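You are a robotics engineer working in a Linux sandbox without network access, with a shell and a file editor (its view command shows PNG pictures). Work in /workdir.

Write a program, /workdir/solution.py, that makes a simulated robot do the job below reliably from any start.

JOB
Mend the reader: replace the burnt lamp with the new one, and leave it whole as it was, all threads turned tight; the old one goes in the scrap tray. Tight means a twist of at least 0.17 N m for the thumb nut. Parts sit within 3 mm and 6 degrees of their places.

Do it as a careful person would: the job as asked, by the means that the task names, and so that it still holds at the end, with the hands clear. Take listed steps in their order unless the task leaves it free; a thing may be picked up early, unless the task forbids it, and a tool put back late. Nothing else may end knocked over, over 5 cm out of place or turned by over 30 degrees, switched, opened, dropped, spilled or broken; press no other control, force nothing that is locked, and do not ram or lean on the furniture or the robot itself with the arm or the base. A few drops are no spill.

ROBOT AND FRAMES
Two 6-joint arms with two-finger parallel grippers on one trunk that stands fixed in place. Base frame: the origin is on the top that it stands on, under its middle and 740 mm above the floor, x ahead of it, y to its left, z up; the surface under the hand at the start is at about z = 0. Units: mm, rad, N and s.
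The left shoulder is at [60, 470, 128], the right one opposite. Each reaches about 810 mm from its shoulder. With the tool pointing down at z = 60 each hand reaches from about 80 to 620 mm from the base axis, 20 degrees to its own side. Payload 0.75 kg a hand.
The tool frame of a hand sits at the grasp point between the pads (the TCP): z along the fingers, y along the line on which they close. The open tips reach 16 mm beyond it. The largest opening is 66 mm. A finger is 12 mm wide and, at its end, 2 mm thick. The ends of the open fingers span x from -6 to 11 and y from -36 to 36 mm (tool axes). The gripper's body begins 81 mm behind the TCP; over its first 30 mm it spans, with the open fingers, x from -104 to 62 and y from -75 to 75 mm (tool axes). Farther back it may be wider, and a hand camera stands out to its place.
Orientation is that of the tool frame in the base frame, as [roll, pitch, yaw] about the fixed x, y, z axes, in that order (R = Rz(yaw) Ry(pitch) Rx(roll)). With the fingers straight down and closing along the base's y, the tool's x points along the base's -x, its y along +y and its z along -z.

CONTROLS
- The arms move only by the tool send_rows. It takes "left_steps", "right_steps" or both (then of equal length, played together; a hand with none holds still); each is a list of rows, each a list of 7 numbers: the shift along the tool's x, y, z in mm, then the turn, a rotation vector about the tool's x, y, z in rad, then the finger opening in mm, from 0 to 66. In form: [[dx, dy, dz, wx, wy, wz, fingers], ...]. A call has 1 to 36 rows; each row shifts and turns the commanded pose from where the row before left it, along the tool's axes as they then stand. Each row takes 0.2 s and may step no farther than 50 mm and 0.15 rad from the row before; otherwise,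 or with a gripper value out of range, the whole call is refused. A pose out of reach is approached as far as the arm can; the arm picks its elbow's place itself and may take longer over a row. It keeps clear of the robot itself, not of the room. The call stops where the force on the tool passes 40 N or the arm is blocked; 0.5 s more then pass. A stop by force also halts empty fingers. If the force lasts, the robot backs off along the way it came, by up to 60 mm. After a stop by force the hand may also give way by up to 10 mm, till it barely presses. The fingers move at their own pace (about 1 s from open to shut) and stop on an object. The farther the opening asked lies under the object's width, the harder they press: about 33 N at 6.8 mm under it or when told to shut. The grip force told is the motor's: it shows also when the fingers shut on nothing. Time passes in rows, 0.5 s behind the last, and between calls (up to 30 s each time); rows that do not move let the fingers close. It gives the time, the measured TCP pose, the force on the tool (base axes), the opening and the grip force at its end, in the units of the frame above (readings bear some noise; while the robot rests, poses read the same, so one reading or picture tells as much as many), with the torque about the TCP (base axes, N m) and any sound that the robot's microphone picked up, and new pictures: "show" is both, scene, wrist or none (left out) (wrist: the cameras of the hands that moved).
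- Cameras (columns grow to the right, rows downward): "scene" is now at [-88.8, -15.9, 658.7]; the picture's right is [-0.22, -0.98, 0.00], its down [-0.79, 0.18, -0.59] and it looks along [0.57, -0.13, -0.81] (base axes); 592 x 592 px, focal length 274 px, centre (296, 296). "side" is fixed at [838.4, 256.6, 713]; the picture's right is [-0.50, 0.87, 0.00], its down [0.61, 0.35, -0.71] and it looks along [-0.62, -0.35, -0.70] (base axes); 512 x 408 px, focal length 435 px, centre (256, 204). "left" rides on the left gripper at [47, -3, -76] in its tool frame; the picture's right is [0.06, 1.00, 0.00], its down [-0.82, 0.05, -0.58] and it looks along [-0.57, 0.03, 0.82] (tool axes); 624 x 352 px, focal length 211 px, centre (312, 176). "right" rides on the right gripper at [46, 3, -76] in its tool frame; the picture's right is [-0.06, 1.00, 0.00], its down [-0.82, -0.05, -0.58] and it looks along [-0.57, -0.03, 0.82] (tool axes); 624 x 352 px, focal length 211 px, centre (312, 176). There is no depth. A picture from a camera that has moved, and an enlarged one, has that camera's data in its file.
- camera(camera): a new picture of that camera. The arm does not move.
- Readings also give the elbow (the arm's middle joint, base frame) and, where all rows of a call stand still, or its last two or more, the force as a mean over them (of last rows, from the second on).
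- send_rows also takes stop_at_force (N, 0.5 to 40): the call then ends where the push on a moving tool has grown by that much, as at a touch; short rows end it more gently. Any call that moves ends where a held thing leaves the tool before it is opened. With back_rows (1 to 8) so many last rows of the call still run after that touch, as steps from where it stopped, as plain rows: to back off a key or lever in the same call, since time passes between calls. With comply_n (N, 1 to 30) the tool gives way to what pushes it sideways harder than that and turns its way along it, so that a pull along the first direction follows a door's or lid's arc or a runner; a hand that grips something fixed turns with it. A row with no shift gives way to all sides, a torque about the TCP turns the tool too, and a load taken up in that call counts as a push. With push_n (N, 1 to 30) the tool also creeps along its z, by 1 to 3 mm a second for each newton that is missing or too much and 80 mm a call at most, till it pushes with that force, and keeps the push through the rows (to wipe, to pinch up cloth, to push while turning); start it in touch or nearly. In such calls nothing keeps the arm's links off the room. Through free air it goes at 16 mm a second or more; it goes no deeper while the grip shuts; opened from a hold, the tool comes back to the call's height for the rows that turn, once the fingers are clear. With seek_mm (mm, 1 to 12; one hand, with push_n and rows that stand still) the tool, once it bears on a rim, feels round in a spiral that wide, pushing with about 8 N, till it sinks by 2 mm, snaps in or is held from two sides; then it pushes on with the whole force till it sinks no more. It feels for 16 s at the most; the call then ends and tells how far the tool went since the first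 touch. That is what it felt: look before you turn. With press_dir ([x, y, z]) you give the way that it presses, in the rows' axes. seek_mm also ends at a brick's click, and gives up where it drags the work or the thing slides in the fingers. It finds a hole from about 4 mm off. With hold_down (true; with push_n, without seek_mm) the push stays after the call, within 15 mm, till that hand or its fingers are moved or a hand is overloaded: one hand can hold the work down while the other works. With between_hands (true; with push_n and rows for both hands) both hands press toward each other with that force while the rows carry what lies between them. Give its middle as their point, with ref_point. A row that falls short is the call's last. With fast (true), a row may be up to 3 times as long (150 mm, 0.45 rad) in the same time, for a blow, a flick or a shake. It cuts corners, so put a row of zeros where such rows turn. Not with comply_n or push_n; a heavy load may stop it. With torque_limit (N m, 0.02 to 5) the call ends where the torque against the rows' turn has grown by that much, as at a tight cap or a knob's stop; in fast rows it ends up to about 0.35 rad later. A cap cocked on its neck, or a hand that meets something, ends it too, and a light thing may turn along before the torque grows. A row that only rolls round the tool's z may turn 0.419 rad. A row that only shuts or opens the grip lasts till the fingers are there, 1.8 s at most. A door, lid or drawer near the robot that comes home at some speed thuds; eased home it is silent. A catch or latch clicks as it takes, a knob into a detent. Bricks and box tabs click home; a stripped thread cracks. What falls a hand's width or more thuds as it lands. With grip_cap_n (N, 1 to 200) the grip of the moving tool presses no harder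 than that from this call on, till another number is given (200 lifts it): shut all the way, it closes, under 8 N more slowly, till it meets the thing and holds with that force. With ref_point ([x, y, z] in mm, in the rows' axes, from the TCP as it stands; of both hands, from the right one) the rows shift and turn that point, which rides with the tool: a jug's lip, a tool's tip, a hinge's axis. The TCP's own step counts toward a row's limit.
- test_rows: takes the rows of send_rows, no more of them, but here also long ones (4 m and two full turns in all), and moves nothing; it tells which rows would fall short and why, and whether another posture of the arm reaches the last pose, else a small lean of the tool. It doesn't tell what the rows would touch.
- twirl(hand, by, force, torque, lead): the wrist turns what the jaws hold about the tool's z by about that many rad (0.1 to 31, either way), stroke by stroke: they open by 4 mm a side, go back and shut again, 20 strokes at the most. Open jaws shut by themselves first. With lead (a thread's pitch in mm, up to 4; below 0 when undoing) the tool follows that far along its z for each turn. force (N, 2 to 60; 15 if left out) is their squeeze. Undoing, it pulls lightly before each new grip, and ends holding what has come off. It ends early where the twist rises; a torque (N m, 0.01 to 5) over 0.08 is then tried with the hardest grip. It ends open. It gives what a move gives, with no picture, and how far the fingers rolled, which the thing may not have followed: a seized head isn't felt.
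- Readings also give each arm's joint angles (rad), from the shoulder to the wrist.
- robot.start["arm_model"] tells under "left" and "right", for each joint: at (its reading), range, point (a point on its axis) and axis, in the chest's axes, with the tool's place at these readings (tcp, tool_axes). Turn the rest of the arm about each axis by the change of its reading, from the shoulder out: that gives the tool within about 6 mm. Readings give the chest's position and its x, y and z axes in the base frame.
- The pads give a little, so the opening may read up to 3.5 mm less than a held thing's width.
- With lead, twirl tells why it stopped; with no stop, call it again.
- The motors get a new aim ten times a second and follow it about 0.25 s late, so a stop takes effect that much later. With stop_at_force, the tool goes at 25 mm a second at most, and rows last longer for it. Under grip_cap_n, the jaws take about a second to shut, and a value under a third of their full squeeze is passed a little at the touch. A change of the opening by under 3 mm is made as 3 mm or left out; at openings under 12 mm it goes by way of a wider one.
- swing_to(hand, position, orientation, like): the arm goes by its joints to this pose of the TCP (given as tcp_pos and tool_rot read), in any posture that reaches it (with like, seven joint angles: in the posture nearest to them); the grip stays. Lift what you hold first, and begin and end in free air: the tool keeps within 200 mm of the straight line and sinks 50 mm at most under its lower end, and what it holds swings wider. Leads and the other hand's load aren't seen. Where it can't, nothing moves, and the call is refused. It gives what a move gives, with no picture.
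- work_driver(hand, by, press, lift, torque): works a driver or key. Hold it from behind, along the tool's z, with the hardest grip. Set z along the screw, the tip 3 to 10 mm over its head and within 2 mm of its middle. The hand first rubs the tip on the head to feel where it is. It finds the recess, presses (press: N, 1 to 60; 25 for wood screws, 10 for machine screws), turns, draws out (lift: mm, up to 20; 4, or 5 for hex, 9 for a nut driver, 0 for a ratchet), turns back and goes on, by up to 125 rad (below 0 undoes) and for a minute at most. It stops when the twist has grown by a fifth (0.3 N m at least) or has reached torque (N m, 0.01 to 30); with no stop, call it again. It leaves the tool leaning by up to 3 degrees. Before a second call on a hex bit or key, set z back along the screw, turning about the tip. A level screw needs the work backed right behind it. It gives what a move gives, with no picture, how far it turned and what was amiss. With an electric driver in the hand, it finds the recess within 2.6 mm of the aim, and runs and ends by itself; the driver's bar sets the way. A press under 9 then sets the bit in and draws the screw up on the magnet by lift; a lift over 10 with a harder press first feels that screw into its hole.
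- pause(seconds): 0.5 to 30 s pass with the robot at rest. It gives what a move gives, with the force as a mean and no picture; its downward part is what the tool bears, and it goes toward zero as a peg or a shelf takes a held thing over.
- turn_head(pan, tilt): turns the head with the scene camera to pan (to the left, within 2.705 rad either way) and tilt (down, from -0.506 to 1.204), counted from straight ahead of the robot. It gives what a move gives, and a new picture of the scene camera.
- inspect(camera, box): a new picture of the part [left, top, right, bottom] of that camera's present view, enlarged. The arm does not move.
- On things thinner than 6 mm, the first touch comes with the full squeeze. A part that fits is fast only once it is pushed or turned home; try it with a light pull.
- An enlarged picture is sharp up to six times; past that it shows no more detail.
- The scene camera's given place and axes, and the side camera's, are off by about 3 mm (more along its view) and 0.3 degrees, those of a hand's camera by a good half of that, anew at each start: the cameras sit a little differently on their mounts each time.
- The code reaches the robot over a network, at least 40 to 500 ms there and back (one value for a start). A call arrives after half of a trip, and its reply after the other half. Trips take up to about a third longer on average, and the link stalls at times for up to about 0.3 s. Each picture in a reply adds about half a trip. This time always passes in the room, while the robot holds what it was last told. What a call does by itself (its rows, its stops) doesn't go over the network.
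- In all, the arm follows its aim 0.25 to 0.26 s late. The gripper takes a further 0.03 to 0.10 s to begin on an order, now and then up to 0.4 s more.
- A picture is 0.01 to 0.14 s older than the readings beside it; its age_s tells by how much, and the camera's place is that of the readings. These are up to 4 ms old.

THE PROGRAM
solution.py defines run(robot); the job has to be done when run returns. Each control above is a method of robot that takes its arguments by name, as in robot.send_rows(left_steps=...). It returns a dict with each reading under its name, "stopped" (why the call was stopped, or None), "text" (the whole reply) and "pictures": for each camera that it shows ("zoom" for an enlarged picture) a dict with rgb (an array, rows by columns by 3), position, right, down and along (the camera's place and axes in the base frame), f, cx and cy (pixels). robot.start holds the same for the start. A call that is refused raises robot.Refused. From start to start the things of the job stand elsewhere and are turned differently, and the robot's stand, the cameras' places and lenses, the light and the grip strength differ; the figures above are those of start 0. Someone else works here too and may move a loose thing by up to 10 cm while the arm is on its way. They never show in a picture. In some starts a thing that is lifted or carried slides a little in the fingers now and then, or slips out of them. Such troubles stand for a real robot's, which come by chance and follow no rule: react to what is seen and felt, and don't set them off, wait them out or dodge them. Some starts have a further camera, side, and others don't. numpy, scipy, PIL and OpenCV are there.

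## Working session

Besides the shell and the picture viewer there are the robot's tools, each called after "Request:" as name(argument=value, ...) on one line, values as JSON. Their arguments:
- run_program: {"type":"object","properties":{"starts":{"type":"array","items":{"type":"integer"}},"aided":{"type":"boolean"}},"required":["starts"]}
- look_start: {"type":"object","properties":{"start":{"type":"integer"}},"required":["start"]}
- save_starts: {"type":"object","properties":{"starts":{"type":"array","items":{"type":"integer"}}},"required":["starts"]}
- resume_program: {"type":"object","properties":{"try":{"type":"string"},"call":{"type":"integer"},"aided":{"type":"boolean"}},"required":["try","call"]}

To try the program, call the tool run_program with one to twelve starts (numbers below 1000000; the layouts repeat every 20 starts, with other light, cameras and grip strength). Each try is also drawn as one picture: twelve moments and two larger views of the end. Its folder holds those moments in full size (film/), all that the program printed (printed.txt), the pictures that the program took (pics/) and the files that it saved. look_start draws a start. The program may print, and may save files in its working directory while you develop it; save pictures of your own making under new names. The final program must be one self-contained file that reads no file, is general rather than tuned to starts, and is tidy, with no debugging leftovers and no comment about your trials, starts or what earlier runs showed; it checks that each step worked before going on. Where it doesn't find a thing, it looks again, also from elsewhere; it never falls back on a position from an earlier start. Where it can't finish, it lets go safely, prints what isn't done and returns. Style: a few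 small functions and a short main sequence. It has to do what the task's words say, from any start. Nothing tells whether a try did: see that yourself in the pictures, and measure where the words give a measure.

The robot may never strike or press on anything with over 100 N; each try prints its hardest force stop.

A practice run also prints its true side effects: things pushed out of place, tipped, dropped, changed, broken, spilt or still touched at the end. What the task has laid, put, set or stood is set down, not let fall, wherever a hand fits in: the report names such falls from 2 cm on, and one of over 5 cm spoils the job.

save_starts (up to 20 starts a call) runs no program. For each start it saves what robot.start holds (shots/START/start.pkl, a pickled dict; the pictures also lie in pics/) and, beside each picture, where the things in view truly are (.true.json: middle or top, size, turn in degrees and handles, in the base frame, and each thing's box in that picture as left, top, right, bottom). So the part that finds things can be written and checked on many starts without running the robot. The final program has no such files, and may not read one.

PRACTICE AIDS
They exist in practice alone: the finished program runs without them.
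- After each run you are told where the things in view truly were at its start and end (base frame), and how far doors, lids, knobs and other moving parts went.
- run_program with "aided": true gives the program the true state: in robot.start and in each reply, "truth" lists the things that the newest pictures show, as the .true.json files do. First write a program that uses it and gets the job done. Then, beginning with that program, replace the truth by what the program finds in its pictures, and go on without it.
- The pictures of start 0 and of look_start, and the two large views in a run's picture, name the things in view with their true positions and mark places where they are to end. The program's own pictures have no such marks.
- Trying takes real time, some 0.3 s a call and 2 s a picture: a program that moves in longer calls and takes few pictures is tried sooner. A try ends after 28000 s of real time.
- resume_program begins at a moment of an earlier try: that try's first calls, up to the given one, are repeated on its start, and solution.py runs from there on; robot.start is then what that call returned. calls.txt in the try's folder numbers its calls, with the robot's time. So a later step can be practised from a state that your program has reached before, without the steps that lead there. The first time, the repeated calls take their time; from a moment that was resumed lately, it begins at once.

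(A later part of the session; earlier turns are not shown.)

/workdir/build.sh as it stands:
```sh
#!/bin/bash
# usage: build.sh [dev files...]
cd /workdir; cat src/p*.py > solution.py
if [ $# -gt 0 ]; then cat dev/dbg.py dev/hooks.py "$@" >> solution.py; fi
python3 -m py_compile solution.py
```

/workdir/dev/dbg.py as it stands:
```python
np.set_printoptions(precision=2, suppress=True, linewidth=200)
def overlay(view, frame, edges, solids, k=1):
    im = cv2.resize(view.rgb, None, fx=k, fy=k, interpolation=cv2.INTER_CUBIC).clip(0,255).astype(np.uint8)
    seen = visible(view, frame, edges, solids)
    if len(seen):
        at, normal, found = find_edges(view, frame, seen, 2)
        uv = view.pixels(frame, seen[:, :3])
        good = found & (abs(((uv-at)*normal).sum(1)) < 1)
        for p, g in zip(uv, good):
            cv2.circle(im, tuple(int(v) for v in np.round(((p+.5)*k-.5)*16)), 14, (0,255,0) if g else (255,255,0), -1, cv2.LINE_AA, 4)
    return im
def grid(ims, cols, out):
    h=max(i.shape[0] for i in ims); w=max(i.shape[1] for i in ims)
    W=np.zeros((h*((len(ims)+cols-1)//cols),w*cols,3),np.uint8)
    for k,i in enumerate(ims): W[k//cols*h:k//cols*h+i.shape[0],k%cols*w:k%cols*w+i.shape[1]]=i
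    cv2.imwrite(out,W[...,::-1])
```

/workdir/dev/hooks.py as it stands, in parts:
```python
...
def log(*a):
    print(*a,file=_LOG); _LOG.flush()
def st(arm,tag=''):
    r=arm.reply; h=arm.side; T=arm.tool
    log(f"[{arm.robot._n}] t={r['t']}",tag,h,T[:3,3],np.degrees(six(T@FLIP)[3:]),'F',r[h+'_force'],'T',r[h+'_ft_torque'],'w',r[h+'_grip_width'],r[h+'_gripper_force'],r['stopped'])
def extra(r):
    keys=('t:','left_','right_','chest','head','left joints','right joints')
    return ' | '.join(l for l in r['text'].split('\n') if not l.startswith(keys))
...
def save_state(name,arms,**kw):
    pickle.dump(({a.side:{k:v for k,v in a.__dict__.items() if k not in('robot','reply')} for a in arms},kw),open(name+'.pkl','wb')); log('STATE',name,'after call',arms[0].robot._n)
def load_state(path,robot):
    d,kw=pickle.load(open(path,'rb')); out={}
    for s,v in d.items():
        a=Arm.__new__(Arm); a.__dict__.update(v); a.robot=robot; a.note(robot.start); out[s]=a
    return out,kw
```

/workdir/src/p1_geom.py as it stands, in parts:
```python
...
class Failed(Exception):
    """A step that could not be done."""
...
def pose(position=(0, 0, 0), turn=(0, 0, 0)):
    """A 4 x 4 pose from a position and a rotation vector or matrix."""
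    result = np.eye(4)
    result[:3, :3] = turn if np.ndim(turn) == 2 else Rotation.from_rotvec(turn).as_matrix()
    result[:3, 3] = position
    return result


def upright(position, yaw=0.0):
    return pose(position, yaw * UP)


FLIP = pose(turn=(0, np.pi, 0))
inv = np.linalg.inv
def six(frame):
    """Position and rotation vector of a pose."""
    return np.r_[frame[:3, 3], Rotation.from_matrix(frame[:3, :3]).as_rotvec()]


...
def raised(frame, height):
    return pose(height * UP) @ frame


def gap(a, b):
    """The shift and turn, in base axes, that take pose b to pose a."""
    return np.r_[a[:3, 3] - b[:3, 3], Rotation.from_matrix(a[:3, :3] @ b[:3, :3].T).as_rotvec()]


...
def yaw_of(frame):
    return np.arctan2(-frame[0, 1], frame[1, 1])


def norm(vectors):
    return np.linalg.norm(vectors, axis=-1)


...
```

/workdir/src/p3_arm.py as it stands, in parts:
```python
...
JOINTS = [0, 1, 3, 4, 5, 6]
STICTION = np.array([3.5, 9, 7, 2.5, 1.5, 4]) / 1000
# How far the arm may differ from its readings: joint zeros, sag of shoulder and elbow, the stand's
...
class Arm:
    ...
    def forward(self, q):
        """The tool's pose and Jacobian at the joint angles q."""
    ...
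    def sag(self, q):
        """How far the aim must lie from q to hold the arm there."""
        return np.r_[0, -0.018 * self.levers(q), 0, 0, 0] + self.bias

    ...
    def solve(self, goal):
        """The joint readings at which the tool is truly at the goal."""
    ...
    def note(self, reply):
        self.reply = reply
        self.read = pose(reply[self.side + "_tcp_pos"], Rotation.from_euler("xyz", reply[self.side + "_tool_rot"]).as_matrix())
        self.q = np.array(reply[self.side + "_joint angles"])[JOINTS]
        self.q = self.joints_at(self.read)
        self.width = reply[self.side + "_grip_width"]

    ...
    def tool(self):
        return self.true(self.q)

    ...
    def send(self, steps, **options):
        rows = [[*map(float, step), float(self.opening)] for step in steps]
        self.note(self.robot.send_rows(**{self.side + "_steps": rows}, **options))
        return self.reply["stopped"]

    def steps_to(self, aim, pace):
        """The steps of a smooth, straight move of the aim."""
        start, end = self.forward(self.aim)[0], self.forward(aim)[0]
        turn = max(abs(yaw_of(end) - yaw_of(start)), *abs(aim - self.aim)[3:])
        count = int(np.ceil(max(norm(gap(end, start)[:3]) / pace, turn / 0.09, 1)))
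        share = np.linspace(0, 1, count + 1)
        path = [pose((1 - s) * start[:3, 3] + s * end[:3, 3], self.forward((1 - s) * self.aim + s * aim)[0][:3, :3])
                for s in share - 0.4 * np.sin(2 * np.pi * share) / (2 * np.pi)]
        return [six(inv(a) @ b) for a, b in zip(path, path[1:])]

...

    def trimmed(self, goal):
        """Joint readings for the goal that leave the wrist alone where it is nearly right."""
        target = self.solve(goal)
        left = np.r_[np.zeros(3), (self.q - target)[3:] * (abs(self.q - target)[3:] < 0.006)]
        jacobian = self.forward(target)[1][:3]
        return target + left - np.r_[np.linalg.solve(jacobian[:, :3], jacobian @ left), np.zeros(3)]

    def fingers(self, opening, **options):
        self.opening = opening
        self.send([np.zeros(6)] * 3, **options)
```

View /workdir/pics/m.png

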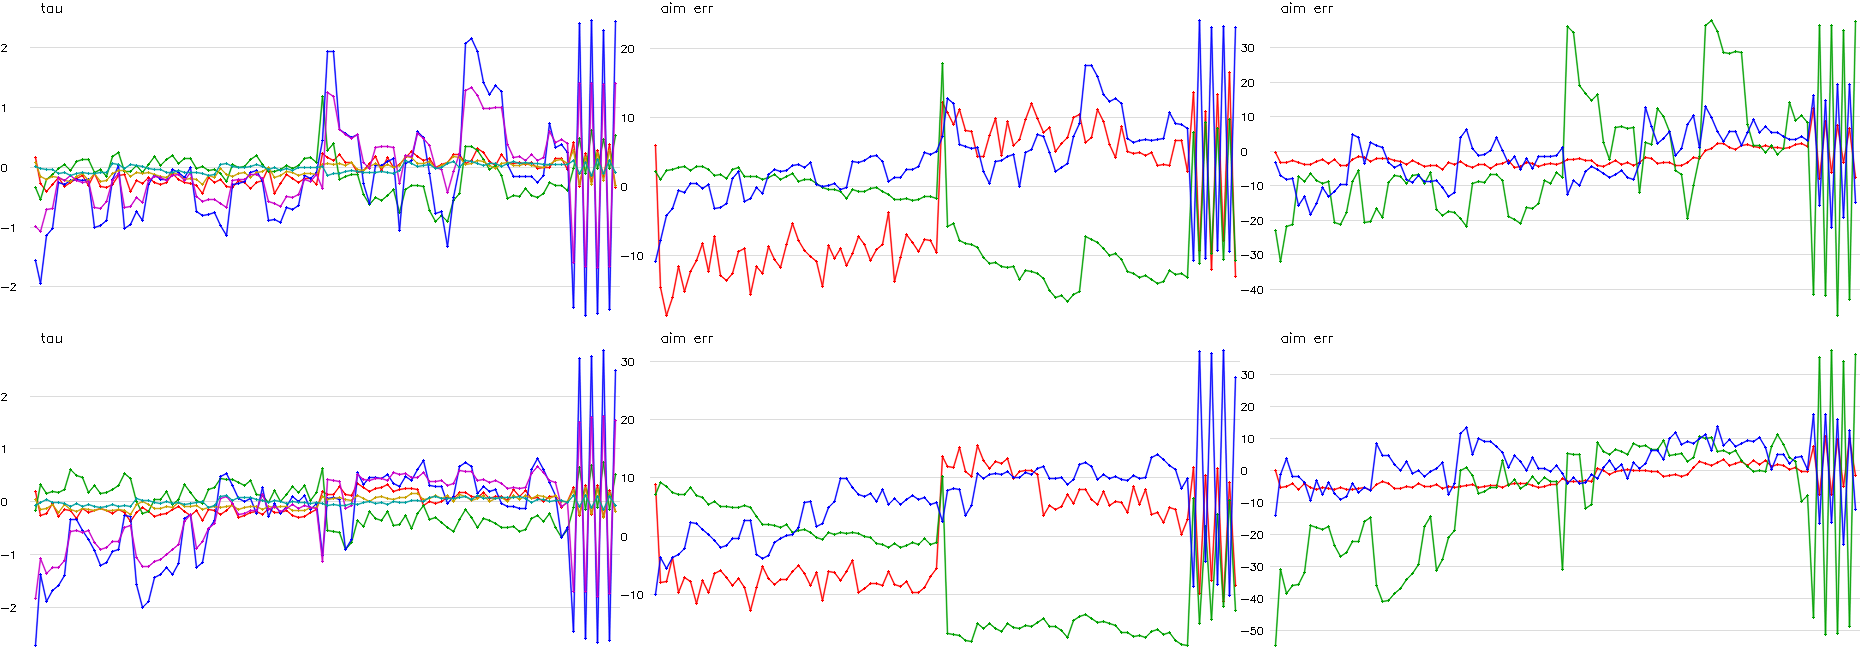

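```bash
cd /workdir && python3 - <<'EOF'
s=open('src/p3_arm.py').read()
s=s.replace('''STICTION = np''','''STIFFNESS = np.array([43, 265, 227, 78, 37, 10.4])
STICTION = np''')
a=s.index('    def steps_to'); b=s.index('    def trimmed')
s=s[:a]+'''    def steps(self, aim, pace):
        """Moves the aim along a smooth, straight way, and gives the steps of it."""
        start, end = self.forward(self.aim)[0], self.forward(aim)[0]
        turn = max(abs(yaw_of(end) - yaw_of(start)), *abs(aim - self.aim)[3:])
        count = int(np.ceil(max(norm(gap(end, start)[:3]) / pace, turn / 0.09, 1)))
        share = np.linspace(0, 1, count + 1)
        path = [pose((1 - s) * start[:3, 3] + s * end[:3, 3], self.forward((1 - s) * self.aim + s * aim)[0][:3, :3])
                for s in share - 0.4 * np.sin(2 * np.pi * share) / (2 * np.pi)]
        self.aim = aim
        return [six(inv(a) @ b) for a, b in zip(path, path[1:])]

    def drive(self, target, pace=30, push=0, **options):
        """Takes up the joints' friction, moves to the joint readings and, with `push` (N), presses down there.
        Gives the reason if the robot stopped the move."""
        slack = np.sign(target - self.q) * (abs(target - self.q) > 0.0006) * STICTION
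        steps = self.steps(self.q + self.sag(self.q) + slack, 30) + self.steps(target + self.sag(target) + slack, pace)
        if push:
            steps += self.steps(self.aim - push * self.forward(target)[1][2] / 1000 / STIFFNESS, 4)
        steps += [np.zeros(6)] * 2
        for first in range(0, len(steps), 36):
            stopped = self.send(steps[first:first + 36], **options)
            if stopped:
                self.aim = self.q + self.sag(self.q)
                return stopped

    def go(self, goal, within=None, pace=30):
        """Takes the tool to a true pose in free air; with `within` (mm) it goes on till it is that near."""
        target = self.solve(goal)
        for attempt in range(14):
            if attempt:
                target = self.trimmed(goal)
            moved = abs(target - self.q) > 0.0006
            stopped = self.drive(target, pace)
            if stopped:
                raise Failed(f"the {self.side} arm was stopped: {stopped}")
            self.bias += 0.4 * np.clip(target - self.q, -0.02, 0.02) * moved
            miss = gap(goal, self.tool)
            if within is None or (norm(miss[:3] * [1, 1, 0.6]) < within and norm(miss[3:]) < 0.012 * max(within, 1)):
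                break
        self.tries = attempt + 1
        return miss

'''+s[b:]
open('src/p3_arm.py','w').write(s)
EOF
cat > dev/e9.py <<'EOF'
ZOOM=(208,110,416,227)
def hand(p,yaw=0): return upright(p,yaw)@FLIP
def nut(robot):
    r=robot.inspect(camera='side',box=[300,190,380,260]); log([ (t['centre'],t['yaw'],t['tilt'],t['foot_top_z']) for t in r['truth'] if t['name']=='thumb nut'][0])
def roll(A,to,step=0.41,**k):
    d=to-A.aim[5]; n=int(np.ceil(abs(d)/step))
    A.aim=A.aim.copy(); A.aim[5]=to
    s=A.send([[0,0,0,0,0,-d/n]]*n+[np.zeros(6)],**k)
    if s: A.aim=A.q+A.sag(A.q)
    return s
def run(robot):
    A,kw=load_state('/workdir/runs/009_start0/s1.pkl',robot); L=A['left']; c=kw['c']
    for off in ([0,0],[1,0],[0,-1],[-1,1],[1.5,1],[-2,0],[0,2],[0,0],[0,0]):
        L.go(hand(c+[-47+off[0],47+off[1],122.5]),0.8); st(L,'over')
        L.drive(L.solve(hand(c+[-47+off[0],47+off[1],113.5])),pace=2,push=4); st(L,'pressed'); nut(robot)
        if off!=[0,0] or L.tool[2,3]>116: L.go(raised(L.tool,8))
        elif robot._n>30: break
    roll(L,-2.9); st(L,'turned'); nut(robot)
    robot.send_rows(left_steps=[[0,0,0,0,0,0,0]],grip_cap_n=12)
    save_state('s1',[L],c=c)
    for i in range(9):
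        L.fingers(33); roll(L,2.9); L.go(hand(c+[-47,47,113-0.9*i],yaw_of(L.tool)),1.5); L.fingers(0); st(L,'shut')
        s=roll(L,-2.9,torque_limit=0.1); st(L,'turned'); log(extra(L.reply)); nut(robot)
        if s: break
    save_state('s2',[L],c=c)
EOF
./build.sh dev/e9.py
```

```text
(no output)
```

Request:
resume_program(try="009_start0", call=114, aided=true)

```text
start 0: the program ran to its end; ended at 348 s after 93 calls; force stops 0; side effects: cr nut0 is still touched; picture: runs/011_start0/film.png
truly, at the start (base frame, mm): new lamp middle [137.0, -154.0, 6.0], turned 14.0 degrees; reader cover middle [330.0, 100.0, 81.0], turned -90.0 degrees; thumb nut middle [283.0, 147.0, 95.0], turned -90.0 degrees; thumb nut middle [377.0, 147.0, 95.0], turned -90.0 degrees; thumb nut middle [283.0, 53.0, 95.0], turned -90.0 degrees; thumb nut middle [377.0, 53.0, 95.0], turned -90.0 degrees; scrap top [420.0, -160.0, 4.0], turned -90.0 degrees; scrap tray middle [420.0, -160.0, 15.0], turned -90.0 degrees; leaflet middle [599.0, 60.0, 133.0], turned -92.0 degrees
truly, at the end (base frame, mm): new lamp middle [137.0, -154.0, 6.0], turned 14.0 degrees; reader cover middle [330.0, 100.0, 81.0], turned -90.0 degrees; thumb nut middle [283.0, 147.0, 95.0], turned 52.0 degrees; thumb nut middle [377.0, 147.0, 95.0], turned -90.0 degrees; thumb nut middle [283.0, 53.0, 95.0], turned -90.0 degrees; thumb nut middle [377.0, 53.0, 95.0], turned -90.0 degrees; scrap top [420.0, -160.0, 4.0], turned -90.0 degrees; leaflet middle [599.0, 60.0, 133.0], turned -92.0 degrees; scrap tray middle [420.0, -160.0, 15.0], turned -90.0 degrees
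```

```bash
cd /workdir; cat runs/011_start0/log.txt | cut -c1-190
```

```text
[3] go left [283.  147.  122.5] 0.8 tries 2 miss [ 0.04 -0.3   0.35] [-0.08 -0.22 -0.06] bias [ 3.86 -3.04 -0.77  2.31  1.37  1.14]
[3] t=175.6 over left [282.96 147.3  122.15] [0.08 0.22 0.06] F [4.3, -7.1, -0.3] T [0.11, 0.0, 0.07] w 23.1 32.7 None
[4] t=178.3 pressed left [282.84 147.08 114.05] [-0.13  0.08  0.06] F [1.6, -0.1, 6.4] T [-0.12, 0.05, 0.06] w 23.1 32.9 None
([283.0, 147.0, 101.0], 72.0, 0, [94.0, 109.0])
[12] go left [284.  147.  122.5] 0.8 tries 7 miss [0.43 0.44 0.27] [ 0.05  0.   -0.07] bias [-1.52 -3.87  3.34  1.35 -1.29  0.88]
[12] t=189.4 over left [283.57 146.56 122.23] [-0.05 -0.    0.07] F [1.9, -4.5, 1.6] T [0.07, 0.04, -0.04] w 23.1 32.6 None
[13] t=192.1 pressed left [283.14 146.92 114.24] [-0.26 -0.03  0.07] F [-1.6, -0.1, 8.9] T [0.14, 0.11, 0.1] w 23.1 32.7 None
([283.0, 147.0, 101.0], 73.0, 0, [94.0, 109.0])
[15] go left [283.14 146.92 122.24] None tries 1 miss [ 0.34 -0.17  0.87] [-0.11 -0.24  0.05] bias [-1.52 -4.78  3.41  1.35 -2.03  0.88]
[18] go left [283.  146.  122.5] 0.8 tries 3 miss [-0.27 -0.23  0.55] [ 0.05 -0.21  0.05] bias [ 1.35 -4.34  2.85  1.33 -4.41  2.3 ]
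[18] t=198.6 over left [283.27 146.23 121.95] [-0.05  0.21 -0.05] F [-0.8, 2.4, -3.1] T [-0.06, -0.04, -0.09] w 23.1 33.2 None
[19] t=201.2 pressed left [282.9  147.01 114.42] [-0.14  0.07  0.06] F [1.5, 0.7, 7.6] T [0.02, 0.13, -0.07] w 23.1 33.2 None
([283.0, 147.0, 101.0], 73.0, 0, [94.0, 109.0])
[21] go left [282.9  147.01 122.42] None tries 1 miss [ 0.77 -0.71  0.2 ] [-0.22 -0.04 -0.01] bias [ 1.35 -4.04  2.14  1.33 -5.43  2.3 ]
[23] go left [282.  148.  122.5] 0.8 tries 2 miss [-0.07  0.   -0.07] [0.22 0.01 0.09] bias [ 1.35 -4.04  2.26  0.32 -3.08  3.7 ]
[23] t=206.1 over left [282.07 148.   122.57] [-0.22 -0.01 -0.09] F [3.8, -5.3, -0.5] T [-0.03, -0.05, 0.0] w 23.1 32.6 None
[24] t=208.7 pressed left [282.66 147.21 114.36] [-0.43 -0.2  -0.09] F [3.3, -4.4, 9.2] T [0.05, 0.14, -0.04] w 23.1 32.7 None
([283.0, 147.0, 101.0], 73.0, 0, [94.0, 109.0])
[26] go left [282.66 147.21 122.36] None tries 1 miss [-0.53  1.03 -1.43] [0.15 0.08 0.  ] bias [ 1.35 -4.18  4.45  0.32 -3.95  3.7 ]
[27] go left [284.5 148.  122.5] 0.8 tries 1 miss [-0.52  0.26 -0.37] [0.3 0.2 0.2] bias [ 1.66 -3.12  3.49  0.26 -1.55  5.4 ]
[27] t=212.1 over left [285.02 147.74 122.87] [-0.3 -0.2 -0.2] F [-3.6, 5.4, -1.6] T [-0.05, 0.0, 0.06] w 23.1 32.8 None
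[28] t=214.8 pressed left [285.24 148.15 118.35] [-0.57 -0.48  0.1 ] F [1.1, 0.1, 15.8] T [0.1, 0.16, -0.01] w 23.1 32.8 None
([285.0, 148.0, 105.0], 73.0, 1, [98.0, 113.0])
[30] go left [285.24 148.15 126.35] None tries 1 miss [ 0.35 -0.01  0.98] [-0.1  -0.08  0.03] bias [ 1.66 -3.79  3.05  0.26 -1.33  5.4 ]
[32] go left [281.  147.  122.5] 0.8 tries 2 miss [-0.03 -0.13  0.17] [ 0.03  0.04 -0.2 ] bias [ 2.28 -2.55  0.8   0.26 -1.3   4.62]
[32] t=219.7 over left [281.03 147.13 122.33] [-0.03 -0.04  0.2 ] F [-3.2, 5.9, -1.5] T [-0.03, 0.01, -0.1] w 23.1 33.1 None
[33] t=222.2 pressed left [282.78 146.89 114.74] [-0.15 -0.43  0.02] F [-0.4, 0.6, 7.6] T [0.1, 0.04, 0.05] w 23.1 33.2 None
([283.0, 147.0, 101.0], 73.0, 0, [94.0, 109.0])
[35] go left [282.78 146.89 122.74] None tries 1 miss [-0.04  0.1   0.48] [-0.22 -0.14 -0.01] bias [ 2.28 -4.02  2.17  0.26 -3.05  4.62]
[41] go left [283.  149.  122.5] 0.8 tries 6 miss [-0.   -0.29  1.04] [ 0.26  0.18 -0.23] bias [-2.8  -2.82 -0.67  0.62 -2.3   0.54]
[41] t=233.3 over left [283.   149.29 121.46] [-0.26 -0.18  0.23] F [-0.2, -1.6, 2.0] T [0.08, 0.08, 0.08] w 23.1 33.1 None
[42] t=235.7 pressed left [283.09 147.   114.32] [-0.67 -0.1  -0.09] F [-0.3, -2.1, 7.2] T [0.03, 0.06, 0.11] w 23.1 33.2 None
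([283.0, 147.0, 101.0], 73.0, 0, [94.0, 109.0])
[44] go left [283.09 147.   122.32] None tries 1 miss [-0.3   0.66  0.06] [ 0.31  0.24 -0.03] bias [-2.8  -2.04 -1.86  0.62  0.85  0.54]
[45] go left [283.  147.  122.5] 0.8 tries 1 miss [-0.58 -0.24  0.16] [ 0.22  0.07 -0.08] bias [-1.94 -1.3  -3.12  0.12  2.92  0.97]
[45] t=239.0 over left [283.58 147.24 122.34] [-0.22 -0.07  0.08] F [-4.3, 7.6, -1.6] T [-0.06, 0.01, -0.06] w 23.1 33.2 None
[46] t=241.8 pressed left [282.84 146.92 114.33] [-0.2  -0.13  0.13] F [0.6, 0.2, 8.3] T [-0.16, 0.18, -0.04] w 23.1 33.0 None
([283.0, 147.0, 101.0], 73.0, 0, [94.0, 109.0])
[48] t=245.0 turned left [282.89 146.93 113.57] [ -0.22  -0.02 140.89] F [-1.5, 0.3, 5.4] T [0.11, 0.03, 0.16] w 23.1 33.2 None
([283.0, 147.0, 101.0], -146.0, 0, [93.0, 108.0])
STATE s1 after call 50
[53] go left [283. 147. 113.] 1.5 tries 1 miss [ 0.47 -0.1   0.16] [ 0.1  -0.24  0.  ] bias [-1.38 -1.17 -3.55 -1.76  2.85  2.16]
[54] t=255.5 shut left [282.81 147.   113.53] [ -0.03   0.21 112.33] F [0.5, -1.4, -1.3] T [0.08, -0.09, 0.08] w 23.9 9.0 None
[55] t=260.0 turned left [282.85 146.88 113.17] [  0.12   0.41 141.29] F [-1.9, 0.8, -0.3] T [0.09, 0.07, 0.1] w 23.7 10.5 None

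([283.0, 147.0, 100.0], -115.0, 0, [92.0, 107.0])
[60] go left [283.  147.  112.1] 1.5 tries 2 miss [-1.01 -0.74 -1.04] [-0.11  0.09 -0.2 ] bias [ 0.77  0.82 -3.33 -1.76  1.5   1.25]
[61] t=270.8 shut left [283.28 145.89 113.12] [ -0.15  -0.23 112.65] F [-0.3, 1.5, 3.2] T [0.11, 0.14, -0.02] w 23.7 9.7 None
[62] t=277.1 turned left [283.66 146.09 112.18] [ -0.04  -0.48 140.58] F [-3.4, 3.6, 0.5] T [0.02, -0.19, 0.14] w 23.7 9.4 None

([283.0, 147.0, 99.0], -85.0, 0, [92.0, 107.0])
[66] go left [283.  147.  111.2] 1.5 tries 1 miss [-0.34  1.05  0.79] [-0.14  0.23 -0.01] bias [-0.49 -0.77 -2.2   0.25  2.04 -0.79]
[67] t=286.6 shut left [282.86 146.53 110.29] [ -0.04   0.03 111.78] F [2.8, -3.8, -0.3] T [0.05, 0.01, 0.02] w 23.7 9.7 None
[68] t=290.9 turned left [283.1  146.73 109.38] [ -0.18   0.11 140.94] F [3.2, -4.8, 0.2] T [0.09, 0.09, 0.17] w 23.7 9.4 None

([283.0, 147.0, 98.0], -55.0, 0, [91.0, 106.0])
[73] go left [283.  147.  110.3] 1.5 tries 2 miss [-0.06 -0.73  0.85] [-0.06  0.04 -0.02] bias [ 0.3  -0.56  0.4   0.84  0.76 -0.79]
[74] t=301.8 shut left [282.69 147.41 108.58] [ -0.11  -0.01 112.15] F [1.4, -1.3, 2.9] T [-0.04, 0.13, 0.11] w 23.9 9.8 None
[75] t=305.8 turned left [282.67 147.42 107.74] [  0.1   -0.17 140.87] F [-0.7, 0.7, 0.6] T [-0.09, 0.11, 0.18] w 23.9 9.6 None

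([283.0, 147.0, 97.0], -25.0, 0, [90.0, 105.0])
[79] go left [283.  147.  109.4] 1.5 tries 1 miss [0.87 0.86 0.57] [-0.22 -0.06  0.56] bias [-1.16 -2.    1.64  1.39 -0.55  1.42]
[80] t=315.2 shut left [283.5  145.63 110.14] [ -0.16   0.4  111.4 ] F [1.8, -3.8, -0.1] T [0.03, -0.02, 0.03] w 23.7 9.8 None
[81] t=322.3 turned left [284.05 146.11 109.67] [ -0.21   0.51 140.83] F [1.2, -3.7, 0.0] T [0.04, 0.03, 0.17] w 23.7 10.0 None

([283.0, 147.0, 96.0], 5.0, 0, [89.0, 104.0])
[85] go left [283.  147.  108.5] 1.5 tries 1 miss [-0.2  -1.18  1.14] [-0.13 -0.11 -0.02] bias [-0.27 -2.19  0.29  1.3  -0.19  2.2 ]
[86] t=331.5 shut left [282.41 147.78 107.08] [  0.24   0.   112.32] F [-0.6, 1.0, 2.8] T [-0.04, 0.05, 0.16] w 23.9 10.1 None
[87] t=335.4 turned left [285.03 145.2  107.1 ] [ -0.98   0.57 140.95] F [2.3, -4.4, 0.8] T [0.14, -0.05, 0.26] w 23.9 10.3 None

([283.0, 147.0, 95.0], 53.0, 0, [88.0, 103.0])
[91] go left [283.  147.  107.6] 1.5 tries 1 miss [0.86 0.71 0.16] [ 0.22 -0.15 -0.01] bias [-0.52 -2.19 -0.23 -0.54  0.77  2.51]
[92] t=344.6 shut left [283.25 146.62 107.5 ] [ -0.12   0.2  111.53] F [-2.8, 1.0, -0.2] T [-0.05, -0.12, 0.03] w 24.4 9.8 None
[93] t=347.7 turned left [268.1  149.21 107.73] [ 1.08  2.47 -8.28] F [-2.6, 3.6, 0.0] T [0.07, -0.03, -0.12] w 14.0 5.1 stopped in row 6 (left hand): the torque grew by the amount asked; th
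stopped in row 6 (left hand): the torque grew by the amount asked; the commanded pose is now the measured one
([283.0, 147.0, 95.0], 52.0, 0, [88.0, 103.0])
STATE s2 after call 94
```

```bash
cd /workdir && tail -2 runs/011_start0/calls.txt; cat > dev/e10.py <<'EOF'
def hand(p,yaw=0): return upright(p,yaw)@FLIP
def nut(robot):
    r=robot.inspect(camera='side',box=[300,190,380,260]); log([ (t['centre'],t['yaw'],t['tilt'],t['foot_top_z']) for t in r['truth'] if t['name']=='thumb nut'][0])
def roll(A,to,step=0.41,**k):
    d=to-A.aim[5]; n=int(np.ceil(abs(d)/step))
    A.aim=A.aim.copy(); A.aim[5]=to
    s=A.send([[0,0,0,0,0,-d/n]]*n+[np.zeros(6)]*2,**k)
    if s: A.aim=A.q+A.sag(A.q)
    return s
def run(robot):
    A,kw=load_state('/workdir/runs/011_start0/s2.pkl',robot); L=A['left']; c=kw['c']
    L.aim=L.q.copy()
    L.fingers(40,grip_cap_n=200); L.go(raised(L.tool,20)); L.go(hand(c+[-47,47,130],1)); L.go(hand(c+[-47,47,107],1),0.8); L.fingers(0); st(L,'shut'); nut(robot)
    for i in range(24):
        roll(L,L.aim[5]-(0.012 if i<14 else 0.05)); st(L,'turn'); log('lag',(L.q-L.aim)[5]*1000,L.q[5]*1000,extra(L.reply))
        if i%3==2: nut(robot)
    L.fingers(36); roll(L,0); L.go(hand(c+[-47,47,107],yaw_of(L.tool)),0.8); L.fingers(0); st(L,'shut'); nut(robot)
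    for i in range(16):
        roll(L,L.aim[5]+0.012); st(L,'unturn'); log('lag',(L.q-L.aim)[5]*1000,L.q[5]*1000,extra(L.reply))
        if i%3==2: nut(robot)
    L.fingers(36); L.go(hand(c+[47,47,135],-0.3)*0+raised(L.tool,30)); L.go(hand(c+[47,47,135],-0.3)); L.go(hand(c+[47,47,107],-0.3),0.8); L.fingers(0); st(L,'shut')
    for i in range(14):
        roll(L,L.aim[5]+0.01); st(L,'unturn original'); log('lag',(L.q-L.aim)[5]*1000,L.q[5]*1000,extra(L.reply))
EOF
./build.sh dev/e10.py
```

```text
206 347.7 s send_rows
207 347.9 s inspect
```

Request:
resume_program(try="011_start0", call=207, aided=true)

```text
start 0: the program ran to its end; ended at 472 s after 97 calls; force stops 0; side effects: cr nut1 is still touched; picture: runs/012_start0/film.png
truly, at the start (base frame, mm): new lamp middle [137.0, -154.0, 6.0], turned 14.0 degrees; reader cover middle [330.0, 100.0, 81.0], turned -90.0 degrees; thumb nut middle [283.0, 147.0, 95.0], turned -90.0 degrees; thumb nut middle [377.0, 147.0, 95.0], turned -90.0 degrees; thumb nut middle [283.0, 53.0, 95.0], turned -90.0 degrees; thumb nut middle [377.0, 53.0, 95.0], turned -90.0 degrees; scrap top [420.0, -160.0, 4.0], turned -90.0 degrees; scrap tray middle [420.0, -160.0, 15.0], turned -90.0 degrees; leaflet middle [599.0, 60.0, 133.0], turned -92.0 degrees
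truly, at the end (base frame, mm): new lamp middle [137.0, -154.0, 6.0], turned 14.0 degrees; reader cover middle [330.0, 100.0, 81.0], turned -90.0 degrees; thumb nut middle [283.0, 147.0, 95.0], turned 20.0 degrees; thumb nut middle [377.0, 147.0, 95.0], turned -83.0 degrees; thumb nut middle [283.0, 53.0, 95.0], turned -90.0 degrees; thumb nut middle [377.0, 53.0, 95.0], turned -90.0 degrees; scrap top [420.0, -160.0, 4.0], turned -90.0 degrees; leaflet middle [599.0, 60.0, 133.0], turned -92.0 degrees; scrap tray middle [420.0, -160.0, 15.0], turned -90.0 degrees
```

```bash
cd /workdir; cat runs/012_start0/log.txt | sed 's/left//; s/None//' | awk '/^lag/{printf " %s %.1f %.1f %s %s %s\n",$1,$2,$3,$4,$5,$6; next} /turn/{printf "%s",$0; next} {print}' | sed 's/F \[[^]]*\]//' | cut -c1-170
```

```text
[3] go  [267.95 147.05 127.59]  tries 1 miss [-2.37  3.64 -7.17] [ 1.36  1.05 -0.24] bias [-0.52  2.55  3.39 -0.54  4.44  0.28]
[4] go  [283. 147. 130.]  tries 1 miss [-1.89  2.8  -6.07] [ 0.71  0.65 -0.26] bias [-1.01  4.65  8.88  0.41  3.54 -2.28]
[9] go  [283. 147. 107.] 0.8 tries 5 miss [-0.37  0.18  0.11] [0.21 0.13 0.17] bias [-1.3  11.37 10.25  0.07  4.78 -6.6 ]
[10] t=364.8 shut  [283.25 147.52 106.95] [-0.07 -0.12 57.12]  T [-0.15, 0.0, -0.05] w 23.7 33.5 
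([283.0, 147.0, 95.0], 52.0, 0, [88.0, 103.0])
[12] t=366.4 turn  [283.27 147.57 107.  ] [-0.13  0.04 56.62]  T [0.05, -0.1, 0.16] w 23.7 33.0  lag 8.3 1911.4   
[13] t=367.7 turn  [283.29 147.58 106.91] [-0.13  0.05 56.55]  T [0.17, 0.12, 0.15] w 23.7 32.7  lag 19.0 1910.1   
[14] t=369.0 turn  [283.26 147.58 107.  ] [-0.09  0.07 55.76]  T [-0.02, 0.19, 0.22] w 23.7 33.2  lag 16.9 1896.1   
([283.0, 147.0, 95.0], 50.0, 0, [88.0, 103.0])
[16] t=370.7 turn  [283.28 147.58 106.91] [-0.12  0.06 55.13]  T [0.27, 0.16, 0.21] w 23.7 32.8  lag 18.0 1885.2   
[17] t=372.0 turn  [283.29 147.58 107.01] [-0.15  0.05 54.67]  T [-0.11, 0.08, 0.23] w 23.7 32.8  lag 22.0 1877.2   
[18] t=373.3 turn  [283.36 147.61 106.97] [-0.06 -0.03 53.86]  T [-0.13, 0.11, 0.22] w 23.7 32.8  lag 21.0 1864.2   
([283.0, 147.0, 95.0], 48.0, 0, [88.0, 103.0])
[20] t=374.9 turn  [283.25 147.62 106.88] [-0.14 -0.07 52.61]  T [0.2, 0.18, 0.22] w 23.7 32.8  lag 11.9 1843.1   
[21] t=376.2 turn  [283.35 147.49 106.97] [ 0.   -0.01 52.15]  T [-0.18, -0.17, 0.2] w 23.7 33.0  lag 15.2 1834.4   
[22] t=377.6 turn  [283.36 147.49 106.87] [-0.02 -0.02 51.75]  T [0.0, -0.07, 0.23] w 23.7 32.7  lag 20.3 1827.5   
([283.0, 147.0, 95.0], 46.0, 0, [88.0, 103.0])
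[24] t=379.2 turn  [283.36 147.49 106.9 ] [-0.08  0.01 51.18]  T [0.1, 0.03, 0.25] w 23.7 33.2  lag 21.8 1817.0   
[25] t=380.6 turn  [283.35 147.51 106.88] [-0.02 -0.03 50.15]  T [0.13, 0.08, 0.26] w 23.7 32.8  lag 16.5 1799.6   
[26] t=381.9 turn  [283.35 147.51 106.87] [-0.06 -0.04 49.58]  T [0.12, 0.02, 0.19] w 23.7 33.0  lag 18.6 1789.8   
([283.0, 147.0, 95.0], 44.0, 0, [88.0, 103.0])
[28] t=383.5 turn  [283.34 147.52 106.86] [-0.01 -0.03 48.84]  T [0.08, 0.05, 0.21] w 23.7 33.0  lag 17.6 1776.8   
[29] t=384.8 turn  [283.35 147.52 106.86] [-0.04 -0.04 48.38]  T [0.15, 0.12, 0.18] w 23.7 33.4  lag 21.6 1768.8   
[30] t=386.1 turn  [283.36 147.52 106.97] [-0.07 -0.07 45.29]  T [-0.17, -0.1, 0.18] w 23.7 33.1  lag 18.1 1715.3   
([283.0, 147.0, 95.0], 40.0, 0, [88.0, 103.0])
[32] t=387.8 turn  [283.36 147.5  106.88] [-0.08  0.   42.43]  T [0.15, 0.08, 0.21] w 23.7 33.0  lag 17.2 1664.4   
[33] t=389.1 turn  [283.46 147.51 106.88] [-0.08 -0.03 39.8 ]  T [-0.14, -0.08, 0.25] w 23.7 33.0  lag 21.5 1618.7   
[34] t=390.4 turn  [283.47 147.48 106.91] [-0.12  0.01 36.77]  T [-0.15, -0.09, 0.26] w 23.7 33.2  lag 17.9 1565.1   
([283.0, 147.0, 95.0], 31.0, 0, [88.0, 103.0])
[36] t=392.1 turn  [283.47 147.46 106.91] [-0.06  0.18 33.45]  T [0.08, -0.11, 0.22] w 23.7 33.3  lag 7.7 1504.9   
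[37] t=393.4 turn  [283.49 147.45 106.92] [-0.12  0.11 31.16]  T [-0.12, 0.08, 0.27] w 23.7 33.1  lag 18.4 1465.6   
[38] t=394.7 turn  [283.47 147.37 106.9 ] [-0.07  0.11 28.47]  T [-0.25, 0.03, 0.27] w 23.7 32.5  lag 21.9 1419.1   
([283.0, 147.0, 95.0], 23.0, 0, [88.0, 103.0])
[40] t=396.4 turn  [283.56 147.4  106.87] [-0.01  0.03 25.72]  T [-0.03, 0.21, 0.26] w 23.7 33.3  lag 25.2 1372.4   
[41] t=397.7 turn  [283.56 147.39 106.88] [-0.03  0.03 22.51]  T [0.11, 0.0, 0.22] w 23.7 33.3  lag 19.1 1316.3   
[42] t=399.0 turn  [283.55 147.31 106.86] [ 0.01  0.04 19.59]  T [-0.22, -0.2, 0.23] w 23.7 33.1  lag 18.4 1265.6   
([283.0, 147.0, 95.0], 14.0, 0, [88.0, 103.0])
[52] go  [283. 147. 107.] 0.8 tries 7 miss [-0.13  0.76 -0.14] [-0.03  0.14  0.37] bias [ 5.69 10.25 11.93  0.88  1.76 -5.71]
[53] t=415.0 shut  [283.11 146.29 106.9 ] [  0.24  -0.45 -52.11]  T [0.2, -0.01, -0.03] w 23.7 33.3 
([283.0, 147.0, 95.0], 15.0, 0, [88.0, 103.0])
[55] t=416.6 unturn  [283.13 146.37 106.93] [  0.09  -0.5  -52.04]  T [0.11, 0.14, -0.17] w 23.7 33.4  lag -1.8 23.8   
[56] t=417.9 unturn  [283.15 146.36 107.04] [ -0.    -0.52 -51.12]  T [-0.09, 0.07, -0.16] w 23.7 33.3  lag 1.1 38.8   
[57] t=419.2 unturn  [283.13 146.38 107.13] [  0.05  -0.53 -50.84]  T [-0.13, 0.09, -0.38] w 23.7 33.1  lag -5.1 44.5   
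([283.0, 147.0, 95.0], 16.0, 0, [88.0, 103.0])
[59] t=420.9 unturn  [283.11 146.39 107.11] [  0.09  -0.46 -50.44]  T [-0.11, 0.11, -0.45] w 23.7 33.1  lag -10.2 51.5   
[60] t=422.2 unturn  [283.11 146.49 107.11] [  0.16  -0.54 -49.62]  T [-0.11, 0.04, -0.4] w 23.7 33.1  lag -6.6 67.0   
[61] t=423.5 unturn  [283.1  146.5  107.09] [  0.16  -0.51 -49.11]  T [0.15, 0.0, -0.47] w 23.7 33.1  lag -9.7 75.9   
([283.0, 147.0, 95.0], 17.0, 0, [88.0, 103.0])
[63] t=425.1 unturn  [283.12 146.68 107.02] [  0.15  -0.55 -48.3 ]  T [-0.12, 0.05, -0.38] w 23.7 32.3  lag -7.8 89.9   
[64] t=426.4 unturn  [283.14 146.67 107.03] [  0.11  -0.6  -47.67]  T [0.29, -0.11, -0.38] w 23.7 33.1  lag -8.9 100.8   
[65] t=427.8 unturn  [283.23 146.69 107.02] [  0.1   -0.62 -47.08]  T [0.12, 0.05, -0.39] w 23.7 33.1  lag -10.8 110.9   
([283.0, 147.0, 95.0], 18.0, 0, [88.0, 103.0])
[67] t=429.4 unturn  [283.1  146.69 107.01] [  0.12  -0.57 -46.28]  T [-0.12, 0.08, -0.41] w 23.7 32.4  lag -8.7 124.9   
[68] t=430.7 unturn  [283.1  146.8  107.09] [  0.19  -0.66 -45.48]  T [-0.13, 0.09, -0.4] w 23.9 33.1  lag -5.0 140.6   
[69] t=432.0 unturn  [283.09 146.8  106.98] [  0.21  -0.63 -45.02]  T [0.16, -0.03, -0.42] w 23.9 33.0  lag -9.0 148.6   
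([283.0, 147.0, 95.0], 19.0, 0, [88.0, 103.0])
[71] t=433.6 unturn  [283.11 146.8  106.99] [  0.18  -0.67 -44.21]  T [0.21, -0.01, -0.42] w 23.9 32.7  lag -7.0 162.6   
[72] t=435.0 unturn  [283.1  146.82 107.07] [  0.26  -0.74 -43.18]  T [-0.12, 0.11, -0.39] w 23.9 33.6  lag 0.7 182.4   
[73] t=436.3 unturn  [283.08 146.83 107.05] [  0.29  -0.68 -42.89]  T [0.13, 0.01, -0.38] w 23.9 33.1  lag -6.5 187.1   
([283.0, 147.0, 95.0], 20.0, 0, [88.0, 103.0])
[75] t=437.9 unturn  [282.99 146.92 107.06] [  0.25  -0.78 -42.19]  T [0.14, 0.02, -0.41] w 23.9 32.7  lag -5.7 199.9   
[77] go  [280.37 147.46 137.47]  tries 1 miss [ 0.17  0.3  -0.79] [0.07 0.05 0.09] bias [ 5.69 10.71 12.41  0.88  1.43 -5.71]
[78] go  [377. 147. 135.]  tries 1 miss [ 1.04  2.32 -1.09] [0.26 0.01 0.53] bias [ 4.15 10.58 14.09  0.88  1.19 -3.35]
[83] go  [377. 147. 107.] 0.8 tries 5 miss [ 0.4   0.31 -0.89] [ 0.28 -0.21 -0.04] bias [ 0.09 12.14 14.58 -2.36  0.01 -2.32]
[84] t=452.7 shut  [376.82 147.09 107.9 ] [ -0.3    0.24 -16.98]  T [0.11, -0.21, -0.02] w 23.1 32.7 
[85] t=454.0 unturn original  [376.82 147.09 107.9 ] [ -0.3    0.24 -16.87]  T [0.15, -0.26, -0.2] w 23.1 32.6  lag -6.3 458.0   
[86] t=455.3 unturn original  [376.82 147.09 107.8 ] [ -0.29   0.25 -15.95]  T [0.22, 0.07, -0.16] w 23.1 32.9  lag -0.2 474.2   
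[87] t=456.7 unturn original  [376.81 147.09 107.79] [ -0.28   0.27 -15.61]  T [0.34, 0.04, -0.16] w 23.1 33.0  lag -4.2 480.2   
[88] t=458.0 unturn original  [376.82 147.09 107.81] [ -0.33   0.29 -15.38]  T [0.2, -0.2, -0.16] w 23.1 33.0  lag -10.8 483.5   
[89] t=459.3 unturn original  [376.83 147.06 107.83] [ -0.37   0.24 -14.56]  T [0.12, 0.12, -0.09] w 23.1 33.1  lag -6.7 497.7   
[90] t=460.7 unturn original  [376.82 147.07 107.82] [ -0.35   0.29 -13.7 ]  T [0.27, 0.08, -0.17] w 23.1 32.2  lag -1.8 512.6   
[91] t=462.0 unturn original  [376.85 147.07 107.83] [ -0.35   0.22 -13.25]  T [0.11, -0.01, -0.16] w 23.1 33.3  lag -3.5 520.9   
[92] t=463.6 unturn original  [376.83 147.07 107.82] [ -0.34   0.24 -12.95]  T [0.08, -0.14, -0.2] w 23.1 33.1  lag -8.4 526.0   
[93] t=465.0 unturn original  [376.83 147.08 107.82] [ -0.33   0.24 -11.98]  T [0.16, 0.13, -0.16] w 23.1 32.8  lag -1.3 543.0   
[94] t=466.3 unturn original  [376.82 147.08 107.81] [ -0.32   0.28 -11.41]  T [-0.35, 0.11, -0.08] w 23.1 33.5  lag -1.5 552.9   
[95] t=467.6 unturn original  [376.82 147.09 107.81] [ -0.31   0.3  -10.95]  T [0.2, 0.17, -0.16] w 23.1 33.3  lag -3.7 560.7   
[96] t=468.9 unturn original  [376.81 147.09 107.8 ] [ -0.3    0.31 -10.78]  T [0.14, -0.19, -0.16] w 23.1 32.8  lag -10.6 563.7   
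[97] t=470.2 unturn original  [376.82 147.09 107.81] [-0.29  0.27 -9.86]  T [0.26, 0.13, -0.15] w 23.1 32.6  lag -4.2 580.2   
[98] t=471.6 unturn original  [376.84 147.07 107.84] [-0.38  0.3  -9.46]  T [0.25, 0.13, -0.13] w 23.1 32.6  lag -8.2 586.1   
```

```bash
cd /workdir && cat > dev/e11.py <<'EOF'
def hand(p,yaw=0): return upright(p,yaw)@FLIP
def nut(robot):
    r=robot.inspect(camera='side',box=[300,190,380,260]); log([ (t['centre'],t['yaw'],t['tilt'],t['foot_top_z']) for t in r['truth'] if t['name']=='thumb nut'][0])
def roll(A,to,step=0.41,**k):
    d=to-A.aim[5]; n=int(np.ceil(abs(d)/step))
    A.aim=A.aim.copy(); A.aim[5]=to
    s=A.send([[0,0,0,0,0,-d/n]]*n+[np.zeros(6)]*2,**k)
    if s: A.aim=A.q+A.sag(A.q)
    return s
def run(robot):
    A,kw=load_state('/workdir/runs/011_start0/s2.pkl',robot); L=A['left']; c=kw['c']
    L.fingers(40,grip_cap_n=200); L.go(raised(L.tool,20)); L.go(hand(c+[-47,47,130],-0.5))
    for tq in (0.12,0.17,0.22,0.3):
        L.opening=36
        L.go(hand(c+[-47,47,107],-0.5),0.8)
        r=robot.twirl(hand='left',by=3.0,lead=1.0,torque=tq); L.note(r); st(L,f'twirl {tq}'); log(extra(r)); nut(robot); L.aim=L.q+L.sag(L.q)
    L.go(hand(c+[-47,47,107],1.5),0.8); L.fingers(0)
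    for i in range(20):
        roll(L,L.aim[5]-0.15,0.05); st(L,'turn'); log('lag',(L.q-L.aim)[5]*1000,L.q[5]*1000,extra(L.reply))
        if i%3==2: nut(robot)
EOF
./build.sh dev/e11.py
```

```text
(no output)
```

Request:
resume_program(try="011_start0", call=207, aided=true)

```text
start 0: the program ran to its end; ended at 498 s after 52 calls; force stops 0; side effects: cr cover is still touched; cr nut0 is still touched; picture: runs/013_start0/film.png
truly, at the start (base frame, mm): new lamp middle [137.0, -154.0, 6.0], turned 14.0 degrees; reader cover middle [330.0, 100.0, 81.0], turned -90.0 degrees; thumb nut middle [283.0, 147.0, 95.0], turned -90.0 degrees; thumb nut middle [377.0, 147.0, 95.0], turned -90.0 degrees; thumb nut middle [283.0, 53.0, 95.0], turned -90.0 degrees; thumb nut middle [377.0, 53.0, 95.0], turned -90.0 degrees; scrap top [420.0, -160.0, 4.0], turned -90.0 degrees; scrap tray middle [420.0, -160.0, 15.0], turned -90.0 degrees; leaflet middle [599.0, 60.0, 133.0], turned -92.0 degrees
truly, at the end (base frame, mm): new lamp middle [137.0, -154.0, 6.0], turned 14.0 degrees; reader cover middle [330.0, 100.0, 81.0], turned -90.0 degrees; thumb nut middle [283.0, 147.0, 95.0], turned -81.0 degrees; thumb nut middle [377.0, 147.0, 95.0], turned -90.0 degrees; thumb nut middle [283.0, 53.0, 95.0], turned -90.0 degrees; thumb nut middle [377.0, 53.0, 95.0], turned -90.0 degrees; scrap top [420.0, -160.0, 4.0], turned -90.0 degrees; leaflet middle [599.0, 60.0, 133.0], turned -92.0 degrees; scrap tray middle [420.0, -160.0, 15.0], turned -90.0 degrees
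```

```bash
cd /workdir; cat runs/013_start0/log.txt | sed 's/left//; s/None//' | awk '/^lag/{printf " %s %.1f %.1f %s %s %s\n",$1,$2,$3,$4,$5,$6; next} / turn /{printf "%s",$0; next} {print}' | sed 's/F \[[^]]*\]//' | cut -c1-170
```

```text
[3] go  [267.95 147.05 127.59]  tries 1 miss [-0.98  1.57  2.6 ] [-0.05  0.1  -0.47] bias [-0.52 -5.41  0.64 -0.54  3.29 -1.24]
[4] go  [283. 147. 130.]  tries 1 miss [-0.5   1.31 -0.32] [-0.01  0.08  0.04] bias [-1.11 -6.82  3.05 -0.    2.58 -1.74]
[6] go  [283. 147. 107.] 0.8 tries 2 miss [-0.15  0.5  -0.1 ] [ 0.07 -0.04 -0.08] bias [-1.58 -6.72  4.45 -0.62  1.33 -2.32]
[7] t=378.7 twirl 0.12  [283.55 149.12 107.21] [ -0.14   0.39 -88.  ]  T [0.03, 0.07, -0.08] w 57.7 0.0 the twist at the wrist rose to the torque asked for
fingers rolled: 0.454 | strokes: 2 | stopped: the twist at the wrist rose to the torque asked for
([283.0, 147.0, 95.0], 40.0, 0, [88.0, 103.0])
[9] go  [283. 147. 107.] 0.8 tries 1 miss [-0.23 -0.59  0.05] [-0.22 -0.09 -0.24] bias [-1.24 -7.31  4.45 -0.25 -0.46 -3.74]
[10] t=397.6 twirl 0.17  [281.96 145.38 107.04] [ -0.26  -0.11 -80.02]  T [0.04, 0.09, -0.08] w 37.7 0.0 the twist at the wrist rose to the torque asked for
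fingers rolled: 0.454 | strokes: 2 | stopped: the twist at the wrist rose to the torque asked for
([283.0, 147.0, 95.0], 27.0, 0, [88.0, 103.0])
[16] go  [283. 147. 107.] 0.8 tries 5 miss [-0.2  -0.41  0.17] [-0.21  0.04 -0.25] bias [ -0.01 -11.19  10.31   1.04  -8.07  -4.95]
[17] t=426.7 twirl 0.22  [283.02 146.54 107.02] [ -0.27  -0.75 -57.3 ]  T [0.06, 0.02, -0.07] w 58.2 0.2 the twist at the wrist rose to the torque asked for
fingers rolled: 0.524 | strokes: 2 | stopped: the twist at the wrist rose to the torque asked for
([283.0, 147.0, 95.0], 27.0, 0, [88.0, 103.0])
[21] go  [283. 147. 107.] 0.8 tries 3 miss [-0.3   0.41 -0.12] [-0.45 -0.15  0.07] bias [ -0.23 -12.51  12.73   1.55 -12.86  -4.03]
[22] t=447.6 twirl 0.3  [283.31 144.74 106.93] [  0.09   0.12 -85.03]  T [0.06, 0.06, -0.08] w 37.7 0.1 the twist at the wrist rose to the torque asked for
fingers rolled: 0.524 | strokes: 2 | stopped: the twist at the wrist rose to the torque asked for
([283.0, 147.0, 95.0], 22.0, 0, [88.0, 103.0])
[26] go  [283. 147. 107.] 0.8 tries 2 miss [ 0.39  0.11 -0.37] [-0.16 -0.23 -0.11] bias [ -0.83 -12.72  13.74   0.8  -18.07  -4.82]
[28] t=461.6 turn  [282.84 146.08 106.91] [ 0.19  0.21 78.92]  T [0.07, 0.21, 0.26] w 23.9 33.1  lag 28.8 2301.3   
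[29] t=463.3 turn  [282.74 146.09 106.9 ] [ 0.23  0.21 70.1 ]  T [-0.11, -0.06, 0.26] w 23.9 32.9  lag 25.2 2147.7   
[30] t=465.0 turn  [282.62 146.21 106.87] [ 0.31  0.13 61.46]  T [0.06, -0.07, 0.27] w 23.9 32.7  lag 26.0 1998.5   
([283.0, 147.0, 95.0], 1.0, 0, [88.0, 103.0])
[32] t=467.0 turn  [282.54 146.18 106.81] [ 0.22  0.22 52.72]  T [0.02, -0.21, 0.29] w 23.9 33.4  lag 22.5 1845.0   
[33] t=468.8 turn  [282.43 146.29 106.79] [ 0.23  0.16 44.48]  T [-0.08, -0.16, 0.41] w 23.9 33.0  lag 30.0 1702.5   
[34] t=470.5 turn  [282.43 146.38 106.79] [ 0.26  0.28 35.55]  T [0.13, -0.02, 0.33] w 23.9 33.0  lag 22.9 1545.3   
([283.0, 147.0, 95.0], -25.0, 0, [88.0, 103.0])
[36] t=472.5 turn  [283.12 146.68 106.97] [ 0.23  0.17 26.86]  T [0.15, 0.01, 0.21] w 23.9 33.4  lag 21.0 1393.5   
[37] t=474.2 turn  [283.65 147.16 107.  ] [ 0.22  0.31 18.55]  T [0.06, 0.16, 0.18] w 23.4 33.1  lag 22.7 1245.1   
[38] t=475.9 turn  [283.14 146.95 107.  ] [ 0.19  0.33 10.57]  T [-0.2, 0.04, 0.53] w 23.1 32.8  lag 34.7 1107.2   
([283.0, 147.0, 95.0], -32.0, 0, [88.0, 103.0])
[40] t=478.1 turn  [281.51 146.6  107.06] [0.21 0.77 1.82]  T [-0.2, -0.02, 0.48] w 23.4 32.2  lag 31.1 953.5   
[41] t=480.0 turn  [280.39 147.36 106.84] [ 0.32  0.9  -7.31]  T [0.25, 0.13, 0.29] w 23.4 32.9  lag 23.2 795.7   
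[42] t=482.0 turn  [279.55 148.03 106.92] [  0.47   1.21 -16.02]  T [0.01, 0.02, 0.33] w 23.1 33.3  lag 21.2 643.7   
([283.0, 147.0, 95.0], -40.0, 0, [88.0, 103.0])
[44] t=484.2 turn  [279.54 148.43 106.91] [  0.51   1.21 -24.35]  T [0.01, 0.33, 0.41] w 22.9 33.3  lag 27.1 499.5   
[45] t=486.1 turn  [278.88 149.13 106.88] [  0.62   1.49 -32.82]  T [0.26, -0.02, 0.58] w 22.9 33.5  lag 29.8 352.2   
[46] t=487.8 turn  [280.36 148.96 106.88] [  0.34   1.11 -41.58]  T [0.35, 0.06, 0.32] w 23.1 32.7  lag 25.8 198.2   
([283.0, 147.0, 95.0], -50.0, 0, [88.0, 103.0])
[48] t=489.9 turn  [280.83 149.09 106.94] [  0.37   1.12 -50.37]  T [-0.04, 0.05, 0.34] w 23.4 32.3  lag 22.9 45.3   
[49] t=491.6 turn  [281.14 149.56 106.94] [  0.36   1.04 -58.86]  T [0.31, 0.03, 0.32] w 23.4 33.3  lag 25.4 -102.1   
[50] t=493.3 turn  [281.76 149.68 106.74] [  0.25   0.96 -67.45]  T [0.22, 0.03, 0.29] w 23.4 32.7  lag 24.1 -253.5   
([283.0, 147.0, 95.0], -72.0, 0, [88.0, 103.0])
[52] t=495.5 turn  [282.41 150.03 106.87] [  0.35   1.08 -75.89]  T [0.31, -0.13, 0.41] w 23.1 32.3  lag 27.0 -400.5   
[53] t=497.5 turn  [282.86 150.68 106.81] [  0.21   1.08 -84.25]  T [0.11, 0.09, 0.31] w 23.1 33.2  lag 28.8 -548.8   
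```

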